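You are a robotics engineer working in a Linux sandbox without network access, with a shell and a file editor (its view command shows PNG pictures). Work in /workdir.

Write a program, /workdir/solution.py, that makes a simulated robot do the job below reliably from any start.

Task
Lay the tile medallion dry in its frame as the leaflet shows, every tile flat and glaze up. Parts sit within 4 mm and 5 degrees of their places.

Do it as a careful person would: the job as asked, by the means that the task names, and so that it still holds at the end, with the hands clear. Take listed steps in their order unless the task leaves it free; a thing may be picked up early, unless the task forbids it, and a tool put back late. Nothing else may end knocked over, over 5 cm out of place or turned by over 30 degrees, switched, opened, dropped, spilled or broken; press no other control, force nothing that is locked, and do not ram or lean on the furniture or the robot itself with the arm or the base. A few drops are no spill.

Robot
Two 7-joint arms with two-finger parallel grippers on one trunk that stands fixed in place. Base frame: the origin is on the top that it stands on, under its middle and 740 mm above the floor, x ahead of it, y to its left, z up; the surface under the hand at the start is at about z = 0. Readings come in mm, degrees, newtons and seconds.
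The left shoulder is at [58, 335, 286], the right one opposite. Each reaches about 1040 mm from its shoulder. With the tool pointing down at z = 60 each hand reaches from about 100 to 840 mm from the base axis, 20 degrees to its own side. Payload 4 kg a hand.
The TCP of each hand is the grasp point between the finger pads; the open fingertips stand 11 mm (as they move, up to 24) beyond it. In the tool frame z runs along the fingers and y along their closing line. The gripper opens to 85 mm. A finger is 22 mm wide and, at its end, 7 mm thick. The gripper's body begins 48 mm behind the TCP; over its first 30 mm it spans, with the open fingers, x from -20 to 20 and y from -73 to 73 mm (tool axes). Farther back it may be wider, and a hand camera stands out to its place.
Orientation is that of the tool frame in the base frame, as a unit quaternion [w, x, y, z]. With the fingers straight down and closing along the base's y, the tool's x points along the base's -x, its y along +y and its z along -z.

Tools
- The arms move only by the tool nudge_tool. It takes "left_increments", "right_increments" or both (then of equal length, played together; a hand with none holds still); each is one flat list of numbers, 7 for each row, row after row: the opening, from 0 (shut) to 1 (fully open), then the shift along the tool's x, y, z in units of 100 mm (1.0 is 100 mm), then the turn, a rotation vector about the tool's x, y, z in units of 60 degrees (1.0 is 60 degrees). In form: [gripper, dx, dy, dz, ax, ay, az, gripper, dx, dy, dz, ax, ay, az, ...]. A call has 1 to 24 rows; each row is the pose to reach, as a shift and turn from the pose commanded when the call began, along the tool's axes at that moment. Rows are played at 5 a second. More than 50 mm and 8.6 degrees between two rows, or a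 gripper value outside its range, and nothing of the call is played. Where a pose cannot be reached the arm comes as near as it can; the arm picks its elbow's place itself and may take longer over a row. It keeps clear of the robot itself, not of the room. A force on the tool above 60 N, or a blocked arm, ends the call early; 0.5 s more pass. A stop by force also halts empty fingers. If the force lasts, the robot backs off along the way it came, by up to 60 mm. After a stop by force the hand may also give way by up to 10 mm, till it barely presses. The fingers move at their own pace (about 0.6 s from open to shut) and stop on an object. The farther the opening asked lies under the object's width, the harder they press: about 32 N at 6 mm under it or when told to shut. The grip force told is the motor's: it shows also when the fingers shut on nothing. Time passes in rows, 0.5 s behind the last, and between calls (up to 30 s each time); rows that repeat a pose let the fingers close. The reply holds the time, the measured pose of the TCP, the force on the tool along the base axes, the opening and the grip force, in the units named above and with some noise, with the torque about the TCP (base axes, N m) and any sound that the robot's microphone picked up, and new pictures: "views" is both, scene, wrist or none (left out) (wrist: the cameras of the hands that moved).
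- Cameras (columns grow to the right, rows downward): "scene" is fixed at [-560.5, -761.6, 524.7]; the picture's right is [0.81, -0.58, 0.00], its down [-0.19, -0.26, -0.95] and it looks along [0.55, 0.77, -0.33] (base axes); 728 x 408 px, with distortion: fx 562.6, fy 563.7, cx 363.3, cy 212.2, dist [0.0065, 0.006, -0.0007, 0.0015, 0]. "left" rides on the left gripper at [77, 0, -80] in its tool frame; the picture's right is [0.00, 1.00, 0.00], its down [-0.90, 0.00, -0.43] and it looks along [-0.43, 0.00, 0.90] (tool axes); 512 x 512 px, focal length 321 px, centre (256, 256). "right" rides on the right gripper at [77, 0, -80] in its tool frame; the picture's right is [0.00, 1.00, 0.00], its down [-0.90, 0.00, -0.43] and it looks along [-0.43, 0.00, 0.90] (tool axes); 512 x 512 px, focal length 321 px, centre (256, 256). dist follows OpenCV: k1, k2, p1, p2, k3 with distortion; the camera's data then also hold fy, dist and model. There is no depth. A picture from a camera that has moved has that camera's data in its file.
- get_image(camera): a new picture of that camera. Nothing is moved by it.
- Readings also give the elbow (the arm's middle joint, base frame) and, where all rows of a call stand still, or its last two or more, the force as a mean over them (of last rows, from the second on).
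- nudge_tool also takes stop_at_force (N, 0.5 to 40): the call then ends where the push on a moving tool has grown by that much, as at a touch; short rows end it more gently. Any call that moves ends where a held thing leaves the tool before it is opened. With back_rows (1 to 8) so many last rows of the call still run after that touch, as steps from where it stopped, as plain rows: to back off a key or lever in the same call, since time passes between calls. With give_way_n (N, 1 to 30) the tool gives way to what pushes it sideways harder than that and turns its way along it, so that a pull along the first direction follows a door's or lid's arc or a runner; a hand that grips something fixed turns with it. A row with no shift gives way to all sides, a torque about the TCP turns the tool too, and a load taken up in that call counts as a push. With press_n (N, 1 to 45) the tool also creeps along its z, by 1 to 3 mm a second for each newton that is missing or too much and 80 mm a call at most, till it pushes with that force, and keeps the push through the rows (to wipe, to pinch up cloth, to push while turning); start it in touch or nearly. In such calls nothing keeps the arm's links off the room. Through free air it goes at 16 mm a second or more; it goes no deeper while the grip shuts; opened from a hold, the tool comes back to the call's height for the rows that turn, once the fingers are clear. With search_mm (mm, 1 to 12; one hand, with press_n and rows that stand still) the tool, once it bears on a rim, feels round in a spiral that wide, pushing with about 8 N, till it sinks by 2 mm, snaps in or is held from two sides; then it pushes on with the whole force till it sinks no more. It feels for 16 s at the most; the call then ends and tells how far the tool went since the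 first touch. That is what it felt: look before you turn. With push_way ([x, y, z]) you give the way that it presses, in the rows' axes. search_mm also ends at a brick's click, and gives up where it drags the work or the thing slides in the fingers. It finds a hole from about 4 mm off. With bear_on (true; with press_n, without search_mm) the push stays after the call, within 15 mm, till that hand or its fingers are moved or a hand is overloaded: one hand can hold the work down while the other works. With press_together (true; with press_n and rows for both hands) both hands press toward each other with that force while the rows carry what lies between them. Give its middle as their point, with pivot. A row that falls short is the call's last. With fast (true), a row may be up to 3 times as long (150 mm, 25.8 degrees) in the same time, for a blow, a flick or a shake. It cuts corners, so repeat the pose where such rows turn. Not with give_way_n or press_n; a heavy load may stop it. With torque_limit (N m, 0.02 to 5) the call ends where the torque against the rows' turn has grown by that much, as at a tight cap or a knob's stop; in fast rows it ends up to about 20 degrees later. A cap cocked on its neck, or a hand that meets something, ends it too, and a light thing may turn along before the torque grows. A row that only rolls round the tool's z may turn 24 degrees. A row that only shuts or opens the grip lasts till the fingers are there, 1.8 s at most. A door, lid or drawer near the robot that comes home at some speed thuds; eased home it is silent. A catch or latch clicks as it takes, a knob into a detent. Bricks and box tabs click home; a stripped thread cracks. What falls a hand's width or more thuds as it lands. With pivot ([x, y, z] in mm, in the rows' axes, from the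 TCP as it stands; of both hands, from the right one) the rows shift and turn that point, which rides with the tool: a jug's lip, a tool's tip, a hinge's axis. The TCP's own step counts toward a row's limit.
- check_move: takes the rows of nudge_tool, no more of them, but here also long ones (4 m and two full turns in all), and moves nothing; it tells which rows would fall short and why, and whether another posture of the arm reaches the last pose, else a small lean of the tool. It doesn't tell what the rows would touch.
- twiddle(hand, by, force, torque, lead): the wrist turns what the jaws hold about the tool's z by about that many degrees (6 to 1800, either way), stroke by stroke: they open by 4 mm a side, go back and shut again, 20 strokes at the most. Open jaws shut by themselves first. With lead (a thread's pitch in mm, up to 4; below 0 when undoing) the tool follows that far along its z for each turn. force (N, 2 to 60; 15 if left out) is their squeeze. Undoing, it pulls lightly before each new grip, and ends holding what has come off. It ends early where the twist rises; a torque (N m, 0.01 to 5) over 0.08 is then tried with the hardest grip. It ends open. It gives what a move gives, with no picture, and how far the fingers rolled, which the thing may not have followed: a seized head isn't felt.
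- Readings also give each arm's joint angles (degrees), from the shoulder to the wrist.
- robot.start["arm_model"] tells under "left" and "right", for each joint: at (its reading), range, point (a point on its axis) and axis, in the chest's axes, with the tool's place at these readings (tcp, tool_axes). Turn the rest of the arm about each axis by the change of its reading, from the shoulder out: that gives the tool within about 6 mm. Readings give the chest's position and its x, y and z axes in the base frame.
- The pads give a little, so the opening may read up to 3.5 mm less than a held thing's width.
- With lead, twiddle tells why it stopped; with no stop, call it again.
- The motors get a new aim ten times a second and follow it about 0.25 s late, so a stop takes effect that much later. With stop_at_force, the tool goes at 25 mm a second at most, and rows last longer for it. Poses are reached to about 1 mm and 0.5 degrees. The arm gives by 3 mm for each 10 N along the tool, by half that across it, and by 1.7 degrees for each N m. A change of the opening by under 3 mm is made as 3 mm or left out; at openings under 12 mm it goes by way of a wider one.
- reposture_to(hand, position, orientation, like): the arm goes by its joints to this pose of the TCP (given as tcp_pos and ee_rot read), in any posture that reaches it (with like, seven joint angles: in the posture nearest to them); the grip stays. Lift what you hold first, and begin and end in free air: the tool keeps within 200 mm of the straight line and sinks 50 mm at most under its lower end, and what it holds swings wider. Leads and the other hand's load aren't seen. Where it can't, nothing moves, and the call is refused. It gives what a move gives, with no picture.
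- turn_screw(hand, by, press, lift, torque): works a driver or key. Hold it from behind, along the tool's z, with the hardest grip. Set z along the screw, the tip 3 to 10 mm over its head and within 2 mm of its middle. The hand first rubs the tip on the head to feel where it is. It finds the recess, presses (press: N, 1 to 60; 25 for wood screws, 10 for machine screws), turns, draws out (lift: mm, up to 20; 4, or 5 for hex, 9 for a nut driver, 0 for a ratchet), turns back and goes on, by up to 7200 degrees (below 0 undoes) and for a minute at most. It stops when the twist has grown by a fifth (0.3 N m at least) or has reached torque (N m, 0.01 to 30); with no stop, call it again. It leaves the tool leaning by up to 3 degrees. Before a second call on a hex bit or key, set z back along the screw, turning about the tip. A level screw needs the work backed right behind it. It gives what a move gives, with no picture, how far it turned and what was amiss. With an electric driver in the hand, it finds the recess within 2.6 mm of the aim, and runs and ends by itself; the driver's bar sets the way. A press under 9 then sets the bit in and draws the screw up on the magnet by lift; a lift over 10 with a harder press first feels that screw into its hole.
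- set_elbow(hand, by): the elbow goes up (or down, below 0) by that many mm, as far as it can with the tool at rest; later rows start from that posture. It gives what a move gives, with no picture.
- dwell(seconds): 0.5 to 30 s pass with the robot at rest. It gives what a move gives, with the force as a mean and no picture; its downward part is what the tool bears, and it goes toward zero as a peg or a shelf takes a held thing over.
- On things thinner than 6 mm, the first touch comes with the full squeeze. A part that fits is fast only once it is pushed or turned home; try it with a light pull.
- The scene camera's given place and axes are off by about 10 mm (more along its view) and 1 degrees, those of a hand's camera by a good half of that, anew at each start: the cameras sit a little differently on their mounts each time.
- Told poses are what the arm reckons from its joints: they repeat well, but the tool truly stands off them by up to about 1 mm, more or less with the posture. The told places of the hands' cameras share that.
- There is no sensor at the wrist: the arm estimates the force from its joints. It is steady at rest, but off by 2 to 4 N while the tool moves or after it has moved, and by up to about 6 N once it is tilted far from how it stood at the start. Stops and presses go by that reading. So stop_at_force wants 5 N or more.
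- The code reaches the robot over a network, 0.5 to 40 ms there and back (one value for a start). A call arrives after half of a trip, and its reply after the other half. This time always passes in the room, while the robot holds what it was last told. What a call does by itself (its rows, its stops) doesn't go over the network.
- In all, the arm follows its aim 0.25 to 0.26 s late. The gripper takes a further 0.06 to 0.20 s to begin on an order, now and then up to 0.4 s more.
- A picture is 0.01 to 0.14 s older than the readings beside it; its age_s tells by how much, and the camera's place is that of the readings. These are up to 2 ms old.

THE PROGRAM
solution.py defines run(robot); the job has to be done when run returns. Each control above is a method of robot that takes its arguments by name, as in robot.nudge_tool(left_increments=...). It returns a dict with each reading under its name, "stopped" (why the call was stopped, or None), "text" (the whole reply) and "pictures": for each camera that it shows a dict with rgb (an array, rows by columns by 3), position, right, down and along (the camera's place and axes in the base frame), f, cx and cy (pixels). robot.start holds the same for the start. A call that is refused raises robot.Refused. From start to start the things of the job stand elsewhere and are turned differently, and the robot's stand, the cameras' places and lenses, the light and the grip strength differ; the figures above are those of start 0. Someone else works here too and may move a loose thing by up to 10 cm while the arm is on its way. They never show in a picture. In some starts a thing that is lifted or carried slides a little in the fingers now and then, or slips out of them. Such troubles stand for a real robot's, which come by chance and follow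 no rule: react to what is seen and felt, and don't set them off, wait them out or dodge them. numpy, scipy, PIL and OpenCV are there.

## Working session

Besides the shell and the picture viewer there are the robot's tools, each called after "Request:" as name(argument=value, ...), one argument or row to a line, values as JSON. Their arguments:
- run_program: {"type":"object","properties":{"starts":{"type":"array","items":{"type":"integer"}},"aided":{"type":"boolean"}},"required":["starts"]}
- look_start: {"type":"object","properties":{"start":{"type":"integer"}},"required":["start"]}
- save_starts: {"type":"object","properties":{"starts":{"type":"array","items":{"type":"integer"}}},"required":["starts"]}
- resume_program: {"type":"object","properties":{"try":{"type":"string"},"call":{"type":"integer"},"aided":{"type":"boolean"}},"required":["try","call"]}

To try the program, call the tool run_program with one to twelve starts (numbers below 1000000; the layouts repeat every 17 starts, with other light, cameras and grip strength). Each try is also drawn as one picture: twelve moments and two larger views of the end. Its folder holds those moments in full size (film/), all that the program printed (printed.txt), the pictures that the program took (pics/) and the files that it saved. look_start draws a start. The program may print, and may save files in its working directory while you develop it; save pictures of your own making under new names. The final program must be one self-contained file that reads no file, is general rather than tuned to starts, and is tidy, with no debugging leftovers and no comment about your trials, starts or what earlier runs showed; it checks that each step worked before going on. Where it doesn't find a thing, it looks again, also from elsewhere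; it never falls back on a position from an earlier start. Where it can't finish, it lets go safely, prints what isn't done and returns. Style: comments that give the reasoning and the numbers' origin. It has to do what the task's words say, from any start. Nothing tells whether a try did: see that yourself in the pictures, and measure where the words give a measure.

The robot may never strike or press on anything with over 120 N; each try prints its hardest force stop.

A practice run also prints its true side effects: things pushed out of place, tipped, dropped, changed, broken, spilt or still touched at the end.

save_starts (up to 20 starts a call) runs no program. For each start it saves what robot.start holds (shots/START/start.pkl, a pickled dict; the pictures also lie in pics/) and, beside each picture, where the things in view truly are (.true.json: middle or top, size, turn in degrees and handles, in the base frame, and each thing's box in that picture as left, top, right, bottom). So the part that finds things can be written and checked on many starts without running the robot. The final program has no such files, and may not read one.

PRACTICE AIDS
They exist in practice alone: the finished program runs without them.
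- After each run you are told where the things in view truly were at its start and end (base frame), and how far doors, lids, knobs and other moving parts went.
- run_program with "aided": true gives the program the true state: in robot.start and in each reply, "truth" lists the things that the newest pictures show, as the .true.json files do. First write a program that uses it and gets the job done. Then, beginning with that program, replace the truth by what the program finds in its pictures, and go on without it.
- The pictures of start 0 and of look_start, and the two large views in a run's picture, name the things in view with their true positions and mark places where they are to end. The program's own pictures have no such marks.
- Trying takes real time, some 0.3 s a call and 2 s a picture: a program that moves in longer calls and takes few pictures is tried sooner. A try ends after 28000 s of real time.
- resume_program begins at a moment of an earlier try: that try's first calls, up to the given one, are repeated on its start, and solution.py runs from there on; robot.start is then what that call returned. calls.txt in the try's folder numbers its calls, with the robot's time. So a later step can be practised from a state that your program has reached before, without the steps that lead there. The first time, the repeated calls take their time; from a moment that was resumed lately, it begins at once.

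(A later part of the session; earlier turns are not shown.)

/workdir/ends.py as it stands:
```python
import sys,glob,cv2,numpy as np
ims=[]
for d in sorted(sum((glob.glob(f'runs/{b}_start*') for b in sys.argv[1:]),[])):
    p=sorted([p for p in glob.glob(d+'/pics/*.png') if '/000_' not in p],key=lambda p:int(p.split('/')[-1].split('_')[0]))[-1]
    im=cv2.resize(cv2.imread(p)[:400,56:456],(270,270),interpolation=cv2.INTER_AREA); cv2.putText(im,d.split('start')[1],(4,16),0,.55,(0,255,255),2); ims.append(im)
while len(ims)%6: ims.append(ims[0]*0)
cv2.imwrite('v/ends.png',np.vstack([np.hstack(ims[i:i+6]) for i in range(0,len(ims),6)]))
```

```bash
cd /workdir && cp solution.py old/final_b.py && python3 ends.py 025 && cat src/30_bench.py
```

```text
# ---------------------------------------------------------------------------------------------
# What lies on the table
# ---------------------------------------------------------------------------------------------

# Spreads for fit_tile: a tile that lies on something known can only slide and spin.
LYING = (5.0, 5.0, 0.3, 0.1, 0.1, 4.0)


class Bench:
    """The frame and the tiles, as last seen."""

    def __init__(self, body, frame):
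        self.body, self.frame = body, frame
        self.loose, self.laid = [], {}
        self.mirages = []  # tiles that a closer look did not bear out

    def place(self, slot):
        return self.frame * Pose.level(slot.u, slot.v, FLOOR, slot.turn)

    def blocks(self, but=None):
        """Pose, length, width and height of all that lies about."""
        rails = [self.frame.spun(turn).varied([0, (INNER + OUTER) / 2, 0, 0, 0, 0]) for turn in (0, 90, 180, 270)]
        return ([(self.frame, 2 * BOARD, 2 * BOARD, FLOOR)] + [(rail, 2 * OUTER, OUTER - INNER, RIM) for rail in rails]
                + [(tile.pose, *tile.size[:3]) for tile in (*self.loose, *self.laid.values()) if tile is not but])

    def ground(self, points, margin=0.0, but=None):
        """The height of what is under points, or within a margin beside them."""
        return np.max([np.where(plan_distance(points, pose, length, width) < margin, pose.p[2] + height, 0.0)
                       for pose, length, width, height in self.blocks(but)], 0)

    def gap(self, points, but=None):
        """How far points are from the frame and from the tiles (below 0 inside them)."""
        gaps = []
        for pose, *extent in self.blocks(but):
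            local = np.abs(pose.inverse()(points) - UP * extent[2] / 2) - np.array(extent) / 2
            gaps.append(np.linalg.norm(np.maximum(local, 0), axis=-1) + np.minimum(local.max(-1), 0))
        return np.min(gaps, 0)

    def on_frame(self, tile):
        return plan_distance(tile.pose(tile.footprint(-2, 8)), self.frame, 2 * OUTER, 2 * OUTER).min() < 0

    def resting(self, tile, pose, margin, but=None):
        """The pose in which a tile comes to rest when let down at pose: the lowest for its middle."""
        local = tile.footprint(margin, 3)
        under = self.ground(pose.flattened(0)(local), but=but or tile)
        if np.ptp(under) < 0.5:
            return pose.flattened(under.max())
        z, along, across = linprog([1, 0, 0], A_ub=-np.c_[np.ones(len(local)), local[:, :2]], b_ub=-under,
                                   bounds=[(None, None), (-0.6, 0.6), (-0.6, 0.6)]).x
        return Pose([*pose.p[:2], z], turned(pose.yaw, *np.degrees(np.arctan([-along, across]))))

    def slides(self, tile, goal):
        """Whether a tile can be slid straight to goal without having to climb onto anything."""
        start = tile.pose.flattened(0)
        goal = Pose.level(*goal.p[:2], 0, start.yaw + wrap(goal.yaw - start.yaw, tile.period))
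        heights = [self.resting(tile, start.toward(goal, share), -2.0).p[2] for share in np.linspace(0, 1, 9)]
        return np.diff(heights).max() < 0.3

    # ----- looking for tiles

    def search(self, view, kind, grid):
        points = grid.points(0)
        allowed = self.body.table.holds(points)
        if self.body.leaflet is not None:  # its drawings look like tiles
            sheet = self.body.leaflet.varied([0, 0, 0, 0, -LEAFLET_LEAN, 0]).inverse()
            eye, local = sheet(view.pose.p), sheet(points + UP * 10)
            crossing = eye + (local - eye) * (eye[0] / (eye[0] - local[..., :1] + 1e-9))
            allowed &= ~((eye[0] * local[..., 0] < 0) & (np.abs(crossing[..., 1]) < LEAFLET_WIDTH / 2)
                         & (crossing[..., 2] < LEAFLET_HEIGHT / math.cos(math.radians(LEAFLET_LEAN))))
        laid = [np.vstack([tile.pose(tile.footprint(2, 200) + UP * z) for z in (0, tile.size.height)])
                for tile in self.laid.values() if tile.kind == kind]
        # A tile on the frame lies on its floor, on its rails or on other tiles: 12 to 22 mm up.
        ground = np.where(plan_distance(points, self.frame, 2 * BOARD, 2 * BOARD) < 0, 18.0, 0.0)
        return find_tiles(view, kind, grid, ground, allowed, laid)

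    @staticmethod
    def clash(tile, others):
        """Whether a tile is only another sighting of one of the others."""
        points = tile.pose(tile.footprint(-2, 6))
        return any(np.mean(other.distance(points) < (12 if other.kind == tile.kind else 0)) > 0.4 for other in others)

    def take_stock(self, views):
        """List the loose tiles anew, from pictures of the whole table."""
        found, spots = [], work_area(20.0).points(0)
        for view in views:
            shown = spots[view.shows(view.project(spots)) & self.body.table.holds(spots)]
            if len(shown):
                grid = Grid(shown.min(0) - 50, shown.max(0) + 50, 2.0)
                found += [tile for kind in SIZES for tile in self.search(view, kind, grid)]
        self.loose = []
        for tile in sorted(found, key=lambda tile: -tile.score):
            wanted = sum(slot.kind == tile.kind and slot not in self.laid for slot in SLOTS)
            if (sum(other.kind == tile.kind for other in self.loose) < wanted and not self.clash(tile, self.loose)
                    and not (tile.score < 0.8 and self.clash(tile, self.mirages))):
                self.loose.append(tile)

    def measure(self, view, tile, pose):
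        """Fit a tile's edges from a rough pose, on whatever is there. Returns it so, and the fit's quality."""
        def fitted(roll, margin):
            guess = Tile(tile.kind, pose, roll=roll)
            for reach in (7.0, 3.0):
                guess.pose = guess.pose.flattened(0)
                if margin is not None:
                    guess.pose = self.resting(guess, guess.pose, margin, tile)
                fit = fit_tile(view, guess, LYING, reach)
                guess.pose = fit.pose
            if shows_underside(view, guess):
                guess.roll = 180
            # Seen from aside, a pencil tile is about as wide standing as lying: a change needs good grounds.
            return guess, quality(fit) - 0.12 * (roll != tile.roll % 180)

        # Whether it rests on an edge that it barely reaches cannot be told from above, so try both.
        margins = (-2.0, 0.5) if self.on_frame(tile.at(pose)) else (None, -2.0)
        rolls = (0, 90) if tile.kind == "pencil" else (0,)
        return max(itertools.starmap(fitted, itertools.product(rolls, margins)), key=lambda result: result[1])

    def find_again(self, view, tile):
        """Bring a loose tile's pose up to date from a close picture; tells whether it shows there."""
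        # It may have been moved by 100 mm, and half a pencil tile reaches 82 mm farther.
        grid = Grid(tile.pose.p[:2] - 210, tile.pose.p[:2] + 210, 1.5)
        others = [other for other in self.loose if other is not tile and other.kind == tile.kind]
        found = [seen for seen in self.search(view, tile.kind, grid) if not self.clash(seen, others)]
        if not found:
            return False
        seen = max(found, key=lambda seen: seen.score - np.linalg.norm(seen.pose.p - tile.pose.p) / 400)
        measured, fitness = self.measure(view, tile, seen.pose)
        tile.vague, tile.score = fitness < 0.65, 1.0
        if tile.vague:
            tile.pose = self.resting(tile, seen.pose, -2.0)
        else:
            tile.pose, tile.roll = measured.pose, measured.roll
        return True

    # ----- measuring against the frame

    def frame_shift(self, view, load=None):
        """What carries the frame's pose to where one picture shows it, or None if it does not.

        An arm stands off its readings by up to 1 mm, which changes with its posture.
        """
        hidden = [self.proud_part(tile) for tile in self.laid.values()]
        if load is not None:
            hidden.append(view.tool(load.corners()))
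        fit = fit_outline(view, "wood", self.frame, FRAME_OUTLINE, (1.2, 1.2, 0.3, 0.15, 0.15, 0.6), 3.5, hidden)
        return fit.pose * self.frame.inverse() if mean_support(fit) > 0.35 else None

    @staticmethod
    def proud_part(tile):
        """The corners of what shows of a laid tile over the rails."""
        return np.maximum(tile.corners(), [-math.inf, -math.inf, RIM])

    def check_laid(self, view, slots):
        """Measure laid tiles against the frame; returns the slots whose tiles did not show flat and glaze up."""
        shift = self.frame_shift(view)
        if shift is None:
            return list(slots)
        unseen = []
        for slot in slots:
            tile = self.laid[slot].moved(shift)
            taller = [shift(self.proud_part(other)) for other in self.laid.values()
                      if other.size.height > tile.size.height]
            fit = fit_tile(view, tile, LYING, 4.0, taller)
            shows = quality(fit) > 0.6
            if slot.kind == "pencil":
                # It was felt into its slot, and brown against brown measures no better than that.
                stayed = fit_tile(view, tile, (0.3, 0.3, 0.1, 0.1, 0.1, 0.2), 2.0)
                if mean_support(stayed) > max(0.35, quality(fit) - 0.4):
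                    fit, shows = stayed, True
                shows &= not shows_underside(view, tile.at(fit.pose))
            else:
                # Perched on a neighbour or a rail, a corner is 8 to 10 mm high, which perspective shows.
                free = fit_tile(view, tile.at(fit.pose), (3, 3, 3, 6, 6, 3), 4.0, taller)
                shows &= tile.at(free.pose).corners()[:, 2].max() < FLOOR + tile.size.height + 4.5
            if shows:
                self.laid[slot].pose = (shift.inverse() * fit.pose).flattened(FLOOR)
            else:
                unseen.append(slot)
        return unseen
```

View /workdir/v/ends.png

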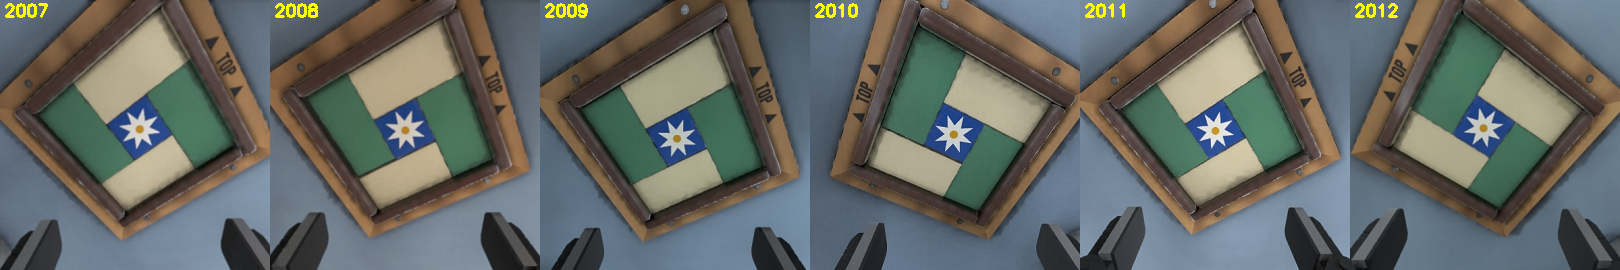

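Request:
run_program(
  starts=[2013,2014,2015,2016,2017,50013],
)

```text
start 2013: the program ran to its end; ended at 529 s after 416 calls; force stops 0; side effects: none; picture: runs/026_start2013/film.png
truly, at the start (base frame, mm): blue star tile middle [521.0, -128.0, 5.0], turned 161.0 degrees; green wall tile middle [789.0, -29.0, 5.0], turned 24.0 degrees; brown pencil tile middle [675.0, 97.0, 10.0], turned 104.0 degrees; cream wall tile middle [327.0, 101.0, 5.0], turned -146.0 degrees; brown pencil tile middle [931.0, 159.0, 10.0], turned -75.0 degrees; green wall tile middle [342.0, -35.0, 5.0], turned -102.0 degrees; brown pencil tile middle [197.0, -41.0, 10.0], turned -94.0 degrees; cream wall tile middle [752.0, 157.0, 5.0], turned -97.0 degrees; brown pencil tile middle [63.0, 150.0, 10.0], turned 0.0 degrees; leaflet middle [452.0, -299.0, 133.0], turned 177.0 degrees
truly, at the end (base frame, mm): blue star tile middle [509.0, 39.0, 17.0], turned -180.0 degrees; green wall tile middle [535.0, 89.0, 17.0], turned 0.0 degrees; brown pencil tile middle [502.0, -43.0, 22.0], turned 180.0 degrees; cream wall tile middle [559.0, 15.0, 17.0], turned -90.0 degrees; brown pencil tile middle [428.0, 47.0, 22.0], turned -90.0 degrees; green wall tile middle [485.0, -11.0, 17.0], turned 0.0 degrees; brown pencil tile middle [516.0, 121.0, 22.0], turned 0.0 degrees; cream wall tile middle [460.0, 64.0, 17.0], turned -90.0 degrees; brown pencil tile middle [592.0, 32.0, 22.0], turned -90.0 degrees; leaflet middle [452.0, -299.0, 133.0], turned 177.0 degrees
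All nine tiles lie in their places.

start 2014: the program ran to its end; ended at 497 s after 386 calls; force stops 0; side effects: none; picture: runs/026_start2014/film.png
truly, at the start (base frame, mm): blue star tile middle [206.0, -198.0, 5.0], turned -137.0 degrees; green wall tile middle [291.0, 469.0, 5.0], turned -136.0 degrees; brown pencil tile middle [268.0, 267.0, 10.0], turned 137.0 degrees; brown pencil tile middle [293.0, 366.0, 10.0], turned -12.0 degrees; green wall tile middle [437.0, -51.0, 5.0], turned -102.0 degrees; brown pencil tile middle [335.0, -377.0, 10.0], turned -178.0 degrees; cream wall tile middle [68.0, 117.0, 5.0], turned -146.0 degrees; brown pencil tile middle [426.0, -256.0, 10.0], turned 4.0 degrees; leaflet middle [612.0, 75.0, 133.0], turned -89.0 degrees
truly, at the end (base frame, mm): blue star tile middle [261.0, 10.0, 17.0], turned -90.0 degrees; green wall tile middle [211.0, 35.0, 17.0], turned 90.0 degrees; brown pencil tile middle [342.0, 2.0, 22.0], turned 90.0 degrees; cream wall tile middle [236.0, -39.0, 17.0], turned 0.0 degrees; brown pencil tile middle [253.0, -72.0, 22.0], turned 0.0 degrees; green wall tile middle [310.0, -14.0, 17.0], turned -90.0 degrees; brown pencil tile middle [178.0, 18.0, 22.0], turned -90.0 degrees; cream wall tile middle [285.0, 60.0, 17.0], turned -180.0 degrees; brown pencil tile middle [267.0, 91.0, 22.0], turned 0.0 degrees
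All nine tiles lie in their places.

start 2015: the program ran to its end; ended at 525 s after 405 calls; force stops 0; side effects: none; picture: runs/026_start2015/film.png
truly, at the start (base frame, mm): blue star tile middle [306.0, 62.0, 5.0], turned 97.0 degrees; green wall tile middle [214.0, 432.0, 5.0], turned -111.0 degrees; brown pencil tile middle [427.0, 510.0, 10.0], turned 65.0 degrees; cream wall tile middle [490.0, 259.0, 5.0], turned 91.0 degrees; brown pencil tile middle [152.0, 544.0, 10.0], turned -9.0 degrees; green wall tile middle [341.0, -69.0, 5.0], turned 91.0 degrees; brown pencil tile middle [313.0, -181.0, 10.0], turned -25.0 degrees; cream wall tile middle [235.0, 710.0, 5.0], turned 14.0 degrees; brown pencil tile middle [153.0, 53.0, 10.0], turned 99.0 degrees; leaflet middle [647.0, 251.0, 133.0], turned -89.0 degrees
truly, at the end (base frame, mm): blue star tile middle [311.0, 260.0, 17.0], turned 0.0 degrees; green wall tile middle [260.0, 284.0, 17.0], turned -90.0 degrees; brown pencil tile middle [318.0, 342.0, 22.0], turned 0.0 degrees; cream wall tile middle [285.0, 210.0, 17.0], turned 0.0 degrees; brown pencil tile middle [302.0, 178.0, 22.0], turned -180.0 degrees; green wall tile middle [360.0, 235.0, 17.0], turned 90.0 degrees; brown pencil tile middle [228.0, 267.0, 22.0], turned 90.0 degrees; cream wall tile middle [335.0, 309.0, 17.0], turned 0.0 degrees; brown pencil tile middle [392.0, 252.0, 22.0], turned 90.0 degrees
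All nine tiles lie in their places.

start 2016: the program ran to its end; ended at 509 s after 402 calls; force stops 0; side effects: none; picture: runs/026_start2016/film.png
truly, at the start (base frame, mm): blue star tile middle [419.0, 108.0, 5.0], turned 101.0 degrees; green wall tile middle [201.0, 307.0, 5.0], turned -5.0 degrees; brown pencil tile middle [381.0, 401.0, 10.0], turned -135.0 degrees; cream wall tile middle [361.0, -82.0, 5.0], turned -88.0 degrees; brown pencil tile middle [276.0, 530.0, 10.0], turned 5.0 degrees; green wall tile middle [275.0, -163.0, 5.0], turned 108.0 degrees; brown pencil tile middle [375.0, -396.0, 10.0], turned -24.0 degrees; cream wall tile middle [199.0, 426.0, 5.0], turned -2.0 degrees; brown pencil tile middle [-4.0, -200.0, 10.0], turned 81.0 degrees; leaflet middle [578.0, 115.0, 133.0], turned -94.0 degrees
truly, at the end (base frame, mm): blue star tile middle [260.0, 110.0, 17.0], turned 90.0 degrees; green wall tile middle [310.0, 86.0, 17.0], turned 90.0 degrees; brown pencil tile middle [267.0, 192.0, 22.0], turned 180.0 degrees; cream wall tile middle [285.0, 160.0, 17.0], turned -180.0 degrees; brown pencil tile middle [178.0, 117.0, 22.0], turned -90.0 degrees; green wall tile middle [211.0, 135.0, 17.0], turned 90.0 degrees; brown pencil tile middle [343.0, 102.0, 22.0], turned 90.0 degrees; cream wall tile middle [235.0, 61.0, 17.0], turned 0.0 degrees; brown pencil tile middle [252.0, 28.0, 22.0], turned 180.0 degrees
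All nine tiles lie in their places.

start 2017: the program ran to its end; ended at 547 s after 419 calls; force stops 0; side effects: none; picture: runs/026_start2017/film.png
truly, at the start (base frame, mm): blue star tile middle [135.0, 92.0, 5.0], turned 66.0 degrees; green wall tile middle [475.0, 370.0, 5.0], turned -151.0 degrees; brown pencil tile middle [283.0, 423.0, 10.0], turned 87.0 degrees; cream wall tile middle [331.0, -329.0, 5.0], turned 32.0 degrees; brown pencil tile middle [225.0, 606.0, 10.0], turned -1.0 degrees; green wall tile middle [342.0, -58.0, 5.0], turned -136.0 degrees; brown pencil tile middle [115.0, -126.0, 10.0], turned -42.0 degrees; cream wall tile middle [199.0, 358.0, 5.0], turned -20.0 degrees; brown pencil tile middle [371.0, -164.0, 10.0], turned 4.0 degrees; leaflet middle [613.0, 72.0, 133.0], turned -89.0 degrees
truly, at the end (base frame, mm): blue star tile middle [311.0, 160.0, 17.0], turned 0.0 degrees; green wall tile middle [260.0, 184.0, 17.0], turned 90.0 degrees; brown pencil tile middle [227.0, 167.0, 22.0], turned 90.0 degrees; cream wall tile middle [286.0, 110.0, 17.0], turned 0.0 degrees; brown pencil tile middle [303.0, 77.0, 22.0], turned 0.0 degrees; green wall tile middle [360.0, 135.0, 17.0], turned -90.0 degrees; cream wall tile middle [335.0, 210.0, 17.0], turned 180.0 degrees; brown pencil tile middle [392.0, 152.0, 22.0], turned -90.0 degrees
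Setback: the cream tile is no longer where it was seen.
All nine tiles lie in their places.

start 50013: the program ran to its end; ended at 527 s after 397 calls; force stops 0; side effects: none; picture: runs/026_start50013/film.png
truly, at the start (base frame, mm): blue star tile middle [370.0, -231.0, 5.0], turned 73.0 degrees; green wall tile middle [294.0, 172.0, 5.0], turned 140.0 degrees; brown pencil tile middle [314.0, 310.0, 10.0], turned -143.0 degrees; brown pencil tile middle [247.0, 450.0, 10.0], turned 173.0 degrees; green wall tile middle [510.0, -297.0, 5.0], turned -88.0 degrees; brown pencil tile middle [242.0, -363.0, 10.0], turned -41.0 degrees; cream wall tile middle [113.0, 157.0, 5.0], turned -102.0 degrees; brown pencil tile middle [239.0, -492.0, 10.0], turned 27.0 degrees; leaflet middle [602.0, 17.0, 133.0], turned -83.0 degrees
truly, at the end (base frame, mm): blue star tile middle [310.0, -40.0, 17.0], turned -180.0 degrees; green wall tile middle [360.0, -65.0, 17.0], turned -90.0 degrees; brown pencil tile middle [392.0, -48.0, 22.0], turned -90.0 degrees; cream wall tile middle [285.0, -90.0, 17.0], turned -180.0 degrees; brown pencil tile middle [228.0, -32.0, 22.0], turned 90.0 degrees; green wall tile middle [260.0, -15.0, 17.0], turned -90.0 degrees; brown pencil tile middle [317.0, 42.0, 22.0], turned 0.0 degrees; cream wall tile middle [335.0, 9.0, 17.0], turned -180.0 degrees; brown pencil tile middle [302.0, -122.0, 22.0], turned 0.0 degrees
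All nine tiles lie in their places.
```

```bash
cd /workdir && python3 ends.py 026 && cat ends.py && ls runs/026_start2017/pics | tail -4
```

```text
import sys,glob,cv2,numpy as np
ims=[]
for d in sorted(sum((glob.glob(f'runs/{b}_start*') for b in sys.argv[1:]),[])):
    p=sorted([p for p in glob.glob(d+'/pics/*.png') if '/000_' not in p],key=lambda p:int(p.split('/')[-1].split('_')[0]))[-1]
    im=cv2.resize(cv2.imread(p)[:400,56:456],(270,270),interpolation=cv2.INTER_AREA); cv2.putText(im,d.split('start')[1],(4,16),0,.55,(0,255,255),2); ims.append(im)
while len(ims)%6: ims.append(ims[0]*0)
cv2.imwrite('v/ends.png',np.vstack([np.hstack(ims[i:i+6]) for i in range(0,len(ims),6)]))
455_left.json
455_left.png
461_right.json
461_right.png
```

View /workdir/v/ends.png

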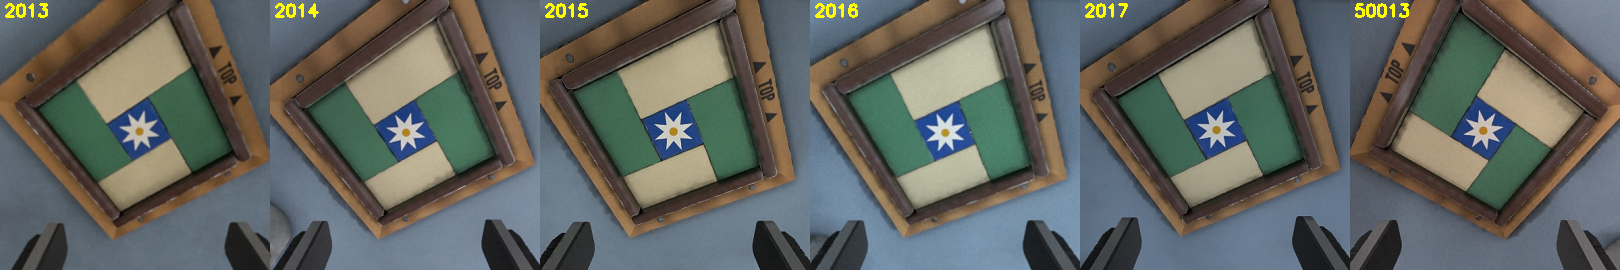

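View /workdir/runs/026_start2017/film.png

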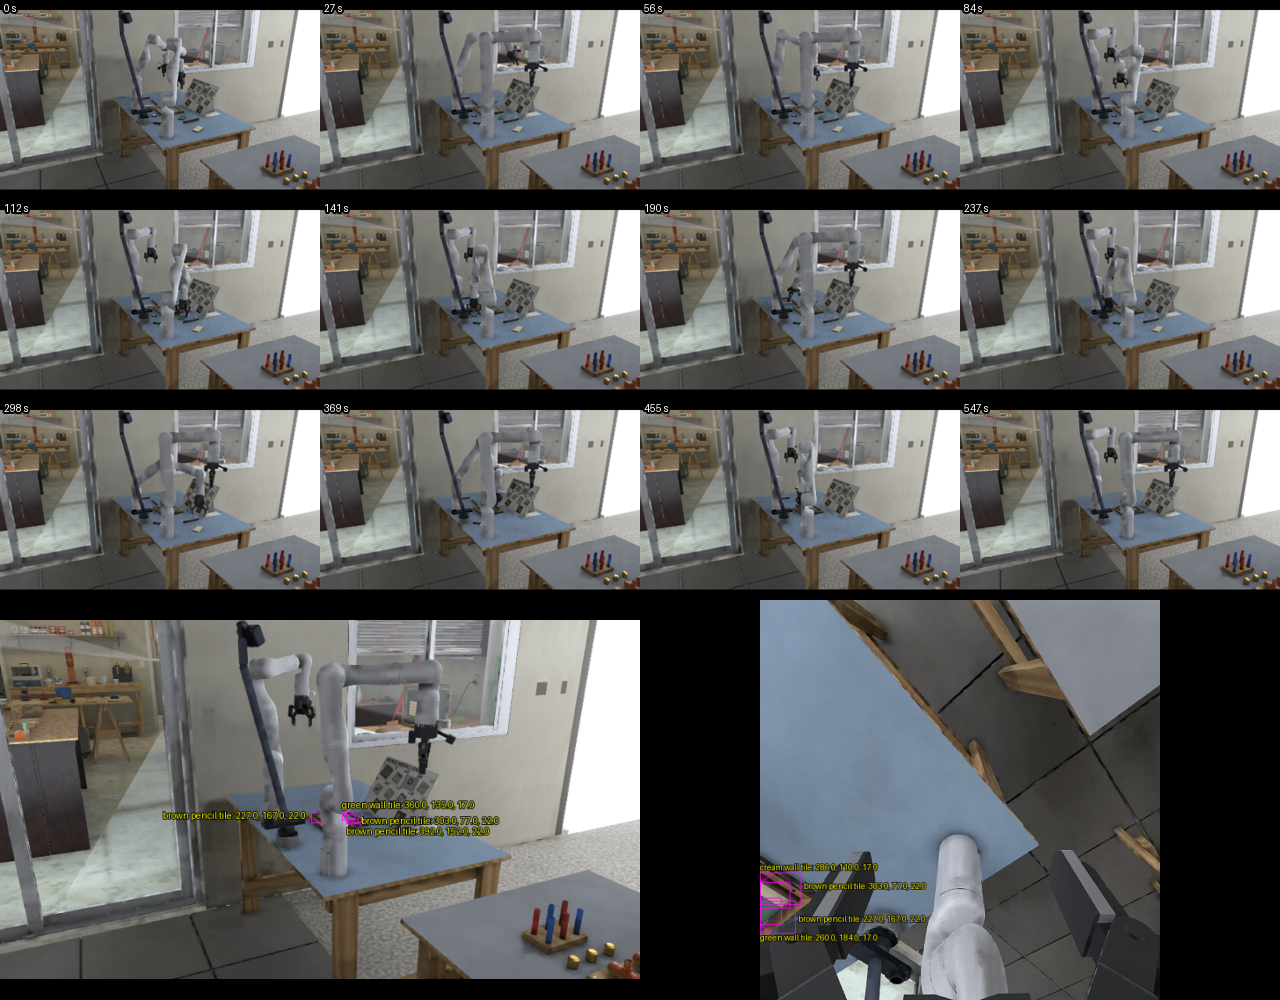

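View /workdir/runs/026_start2017/pics/461_right.png

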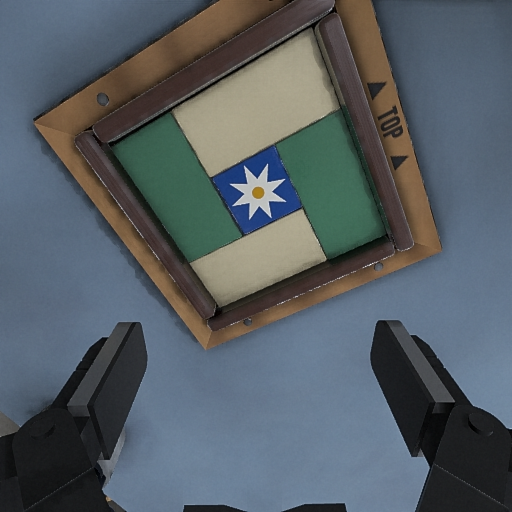

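Request:
run_program(
  starts=[70001,70002,70003,70004,70005,70006],
)

```text
start 70001: the program ran to its end; ended at 582 s after 453 calls; force stops 0; side effects: none; picture: runs/027_start70001/film.png
truly, at the start (base frame, mm): blue star tile middle [399.0, -14.0, 5.0], turned -96.0 degrees; green wall tile middle [790.0, 258.0, 5.0], turned 95.0 degrees; brown pencil tile middle [533.0, -80.0, 10.0], turned -33.0 degrees; cream wall tile middle [366.0, 210.0, 5.0], turned 134.0 degrees; brown pencil tile middle [779.0, 34.0, 10.0], turned 35.0 degrees; green wall tile middle [173.0, 286.0, 5.0], turned 60.0 degrees; brown pencil tile middle [293.0, 50.0, 10.0], turned -48.0 degrees; cream wall tile middle [942.0, 188.0, 5.0], turned -141.0 degrees; brown pencil tile middle [164.0, 52.0, 10.0], turned -67.0 degrees; leaflet middle [594.0, -250.0, 133.0], turned -178.0 degrees
truly, at the end (base frame, mm): blue star tile middle [559.0, 89.0, 17.0], turned -180.0 degrees; green wall tile middle [535.0, 40.0, 17.0], turned -180.0 degrees; brown pencil tile middle [552.0, 8.0, 22.0], turned 0.0 degrees; cream wall tile middle [609.0, 65.0, 17.0], turned 90.0 degrees; brown pencil tile middle [477.0, 96.0, 22.0], turned 90.0 degrees; green wall tile middle [584.0, 139.0, 17.0], turned -180.0 degrees; brown pencil tile middle [642.0, 82.0, 22.0], turned -90.0 degrees; cream wall tile middle [510.0, 114.0, 17.0], turned -90.0 degrees; brown pencil tile middle [566.0, 171.0, 22.0], turned 0.0 degrees
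Setback: the fingers shut to 41 mm on the green tile.
While freeing the right hand: the right arm was stopped (stopped in row 3 (right hand): the held thing left the tool; the commanded pose is now the measured one).
All nine tiles lie in their places.

start 70002: the program ran to its end; ended at 668 s after 509 calls; force stops 0; side effects: none; picture: runs/027_start70002/film.png
truly, at the start (base frame, mm): blue star tile middle [393.0, -209.0, 5.0], turned -59.0 degrees; brown pencil tile middle [311.0, 429.0, 10.0], turned 51.0 degrees; brown pencil tile middle [460.0, 90.0, 10.0], turned -87.0 degrees; green wall tile middle [308.0, -323.0, 5.0], turned -15.0 degrees; brown pencil tile middle [188.0, -255.0, 10.0], turned -87.0 degrees; cream wall tile middle [266.0, 268.0, 5.0], turned -38.0 degrees; brown pencil tile middle [348.0, -489.0, 10.0], turned 141.0 degrees; leaflet middle [629.0, -94.0, 133.0], turned -92.0 degrees
truly, at the end (base frame, mm): blue star tile middle [310.0, -41.0, 17.0], turned 90.0 degrees; green wall tile middle [260.0, -16.0, 17.0], turned 90.0 degrees; brown pencil tile middle [304.0, -123.0, 22.0], turned 0.0 degrees; cream wall tile middle [285.0, -90.0, 17.0], turned 0.0 degrees; brown pencil tile middle [393.0, -48.0, 22.0], turned -90.0 degrees; green wall tile middle [360.0, -65.0, 17.0], turned -90.0 degrees; brown pencil tile middle [317.0, 41.0, 22.0], turned 0.0 degrees; cream wall tile middle [334.0, 9.0, 17.0], turned 180.0 degrees; brown pencil tile middle [228.0, -33.0, 22.0], turned -90.0 degrees
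Setback: the left arm was stopped (stopped in row 4 (left hand): the held thing left the tool; the commanded pose is now the measured one).
Setback: the frame does not show under the held tile.
Setback: the frame does not show under the held tile.
Setback: the frame does not show under the held tile.
All nine tiles lie in their places.

start 70003: the program ran to its end; ended at 655 s after 513 calls; force stops 0; side effects: none; picture: runs/027_start70003/film.png
truly, at the start (base frame, mm): blue star tile middle [369.0, -26.0, 5.0], turned -176.0 degrees; green wall tile middle [145.0, 418.0, 5.0], turned -2.0 degrees; brown pencil tile middle [309.0, 488.0, 10.0], turned 155.0 degrees; cream wall tile middle [99.0, 168.0, 5.0], turned 40.0 degrees; brown pencil tile middle [470.0, 585.0, 10.0], turned 7.0 degrees; green wall tile middle [301.0, 61.0, 5.0], turned -165.0 degrees; brown pencil tile middle [207.0, -260.0, 10.0], turned 154.0 degrees; cream wall tile middle [190.0, 590.0, 5.0], turned 11.0 degrees; brown pencil tile middle [175.0, -70.0, 10.0], turned -135.0 degrees; leaflet middle [603.0, 294.0, 133.0], turned -83.0 degrees
truly, at the end (base frame, mm): blue star tile middle [310.0, 259.0, 17.0], turned 180.0 degrees; green wall tile middle [260.0, 285.0, 17.0], turned -90.0 degrees; brown pencil tile middle [303.0, 178.0, 22.0], turned -180.0 degrees; cream wall tile middle [335.0, 309.0, 17.0], turned 0.0 degrees; brown pencil tile middle [393.0, 252.0, 22.0], turned 90.0 degrees; green wall tile middle [360.0, 235.0, 17.0], turned -90.0 degrees; brown pencil tile middle [228.0, 268.0, 22.0], turned -90.0 degrees; cream wall tile middle [286.0, 210.0, 17.0], turned 0.0 degrees; brown pencil tile middle [318.0, 342.0, 22.0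], turned 0.0 degrees
Setback: it is off its place.
Setback: the pencil tile is no longer where it was seen.
All nine tiles lie in their places.

start 70004: the program ran to its end; ended at 538 s after 427 calls; force stops 0; side effects: none; picture: runs/027_start70004/film.png
truly, at the start (base frame, mm): blue star tile middle [271.0, -324.0, 5.0], turned 123.0 degrees; green wall tile middle [83.0, 150.0, 5.0], turned -151.0 degrees; brown pencil tile middle [335.0, 350.0, 10.0], turned 155.0 degrees; brown pencil tile middle [167.0, 535.0, 10.0], turned 90.0 degrees; green wall tile middle [268.0, -124.0, 5.0], turned -95.0 degrees; brown pencil tile middle [411.0, -173.0, 10.0], turned 8.0 degrees; cream wall tile middle [394.0, 496.0, 5.0], turned 100.0 degrees; brown pencil tile middle [200.0, -235.0, 10.0], turned 16.0 degrees; leaflet middle [660.0, 96.0, 133.0], turned -91.0 degrees
truly, at the end (base frame, mm): blue star tile middle [312.0, 109.0, 17.0], turned 90.0 degrees; green wall tile middle [361.0, 85.0, 17.0], turned 90.0 degrees; brown pencil tile middle [228.0, 117.0, 22.0], turned 90.0 degrees; cream wall tile middle [336.0, 160.0, 17.0], turned 180.0 degrees; brown pencil tile middle [305.0, 28.0, 22.0], turned 0.0 degrees; green wall tile middle [261.0, 135.0, 17.0], turned -90.0 degrees; brown pencil tile middle [393.0, 102.0, 22.0], turned -90.0 degrees; cream wall tile middle [287.0, 60.0, 17.0], turned 0.0 degrees; brown pencil tile middle [318.0, 192.0, 22.0], turned 0.0 degrees
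Setback: the green tile is no longer where it was seen.
Setback: the right arm was stopped (stopped in row 13 (right hand): the held thing left the tool; the commanded pose is now the measured one).
All nine tiles lie in their places.

start 70005: the program ran to its end; ended at 594 s after 444 calls; force stops 0; side effects: none; picture: runs/027_start70005/film.png
truly, at the start (base frame, mm): blue star tile middle [370.0, -231.0, 5.0], turned 73.0 degrees; green wall tile middle [294.0, 172.0, 5.0], turned 140.0 degrees; brown pencil tile middle [314.0, 310.0, 10.0], turned -143.0 degrees; cream wall tile middle [112.0, -138.0, 5.0], turned 54.0 degrees; brown pencil tile middle [247.0, 450.0, 10.0], turned 173.0 degrees; green wall tile middle [510.0, -297.0, 5.0], turned -88.0 degrees; brown pencil tile middle [242.0, -363.0, 10.0], turned -41.0 degrees; cream wall tile middle [113.0, 157.0, 5.0], turned -102.0 degrees; brown pencil tile middle [239.0, -492.0, 10.0], turned 27.0 degrees; leaflet middle [602.0, 17.0, 133.0], turned -83.0 degrees
truly, at the end (base frame, mm): blue star tile middle [311.0, -40.0, 17.0], turned -180.0 degrees; green wall tile middle [361.0, -64.0, 17.0], turned -90.0 degrees; brown pencil tile middle [392.0, -48.0, 22.0], turned -90.0 degrees; cream wall tile middle [286.0, -89.0, 17.0], turned -180.0 degrees; brown pencil tile middle [228.0, -32.0, 22.0], turned 90.0 degrees; green wall tile middle [260.0, -15.0, 17.0], turned -90.0 degrees; brown pencil tile middle [318.0, 42.0, 22.0], turned -180.0 degrees; cream wall tile middle [334.0, 10.0, 17.0], turned -179.0 degrees; brown pencil tile middle [302.0, -121.0, 22.0], turned 0.0 degrees
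Setback: the right arm was stopped (stopped in row 3 (right hand): the held thing left the tool; the commanded pose is now the measured one).
Setback: the left arm was stopped (stopped in row 4 (left hand): the held thing left the tool; the commanded pose is now the measured one).
Setback: the pencil tile is no longer where it was seen.
All nine tiles lie in their places.

start 70006: the program ran to its end; ended at 637 s after 470 calls; force stops 0; side effects: none; picture: runs/027_start70006/film.png
truly, at the start (base frame, mm): blue star tile middle [311.0, -186.0, 5.0], turned 105.0 degrees; brown pencil tile middle [457.0, 373.0, 10.0], turned -67.0 degrees; cream wall tile middle [372.0, 90.0, 5.0], turned -131.0 degrees; brown pencil tile middle [165.0, 645.0, 10.0], turned -162.0 degrees; green wall tile middle [214.0, 34.0, 5.0], turned -10.0 degrees; brown pencil tile middle [363.0, -27.0, 10.0], turned -178.0 degrees; cream wall tile middle [416.0, 578.0, 5.0], turned 20.0 degrees; brown pencil tile middle [97.0, -135.0, 10.0], turned -132.0 degrees; leaflet middle [666.0, 228.0, 133.0], turned -90.0 degrees
truly, at the end (base frame, mm): blue star tile middle [310.0, 260.0, 17.0], turned 90.0 degrees; green wall tile middle [261.0, 285.0, 17.0], turned 90.0 degrees; brown pencil tile middle [318.0, 341.0, 22.0], turned 0.0 degrees; cream wall tile middle [335.0, 310.0, 17.0], turned -180.0 degrees; brown pencil tile middle [304.0, 178.0, 22.0], turned 180.0 degrees; green wall tile middle [360.0, 235.0, 17.0], turned 90.0 degrees; brown pencil tile middle [392.0, 253.0, 22.0], turned -90.0 degrees; cream wall tile middle [286.0, 210.0, 17.0], turned 0.0 degrees; brown pencil tile middle [228.0, 267.0, 22.0], turned -90.0 degrees
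Setback: the green tile is no longer where it was seen.
All nine tiles lie in their places.
```

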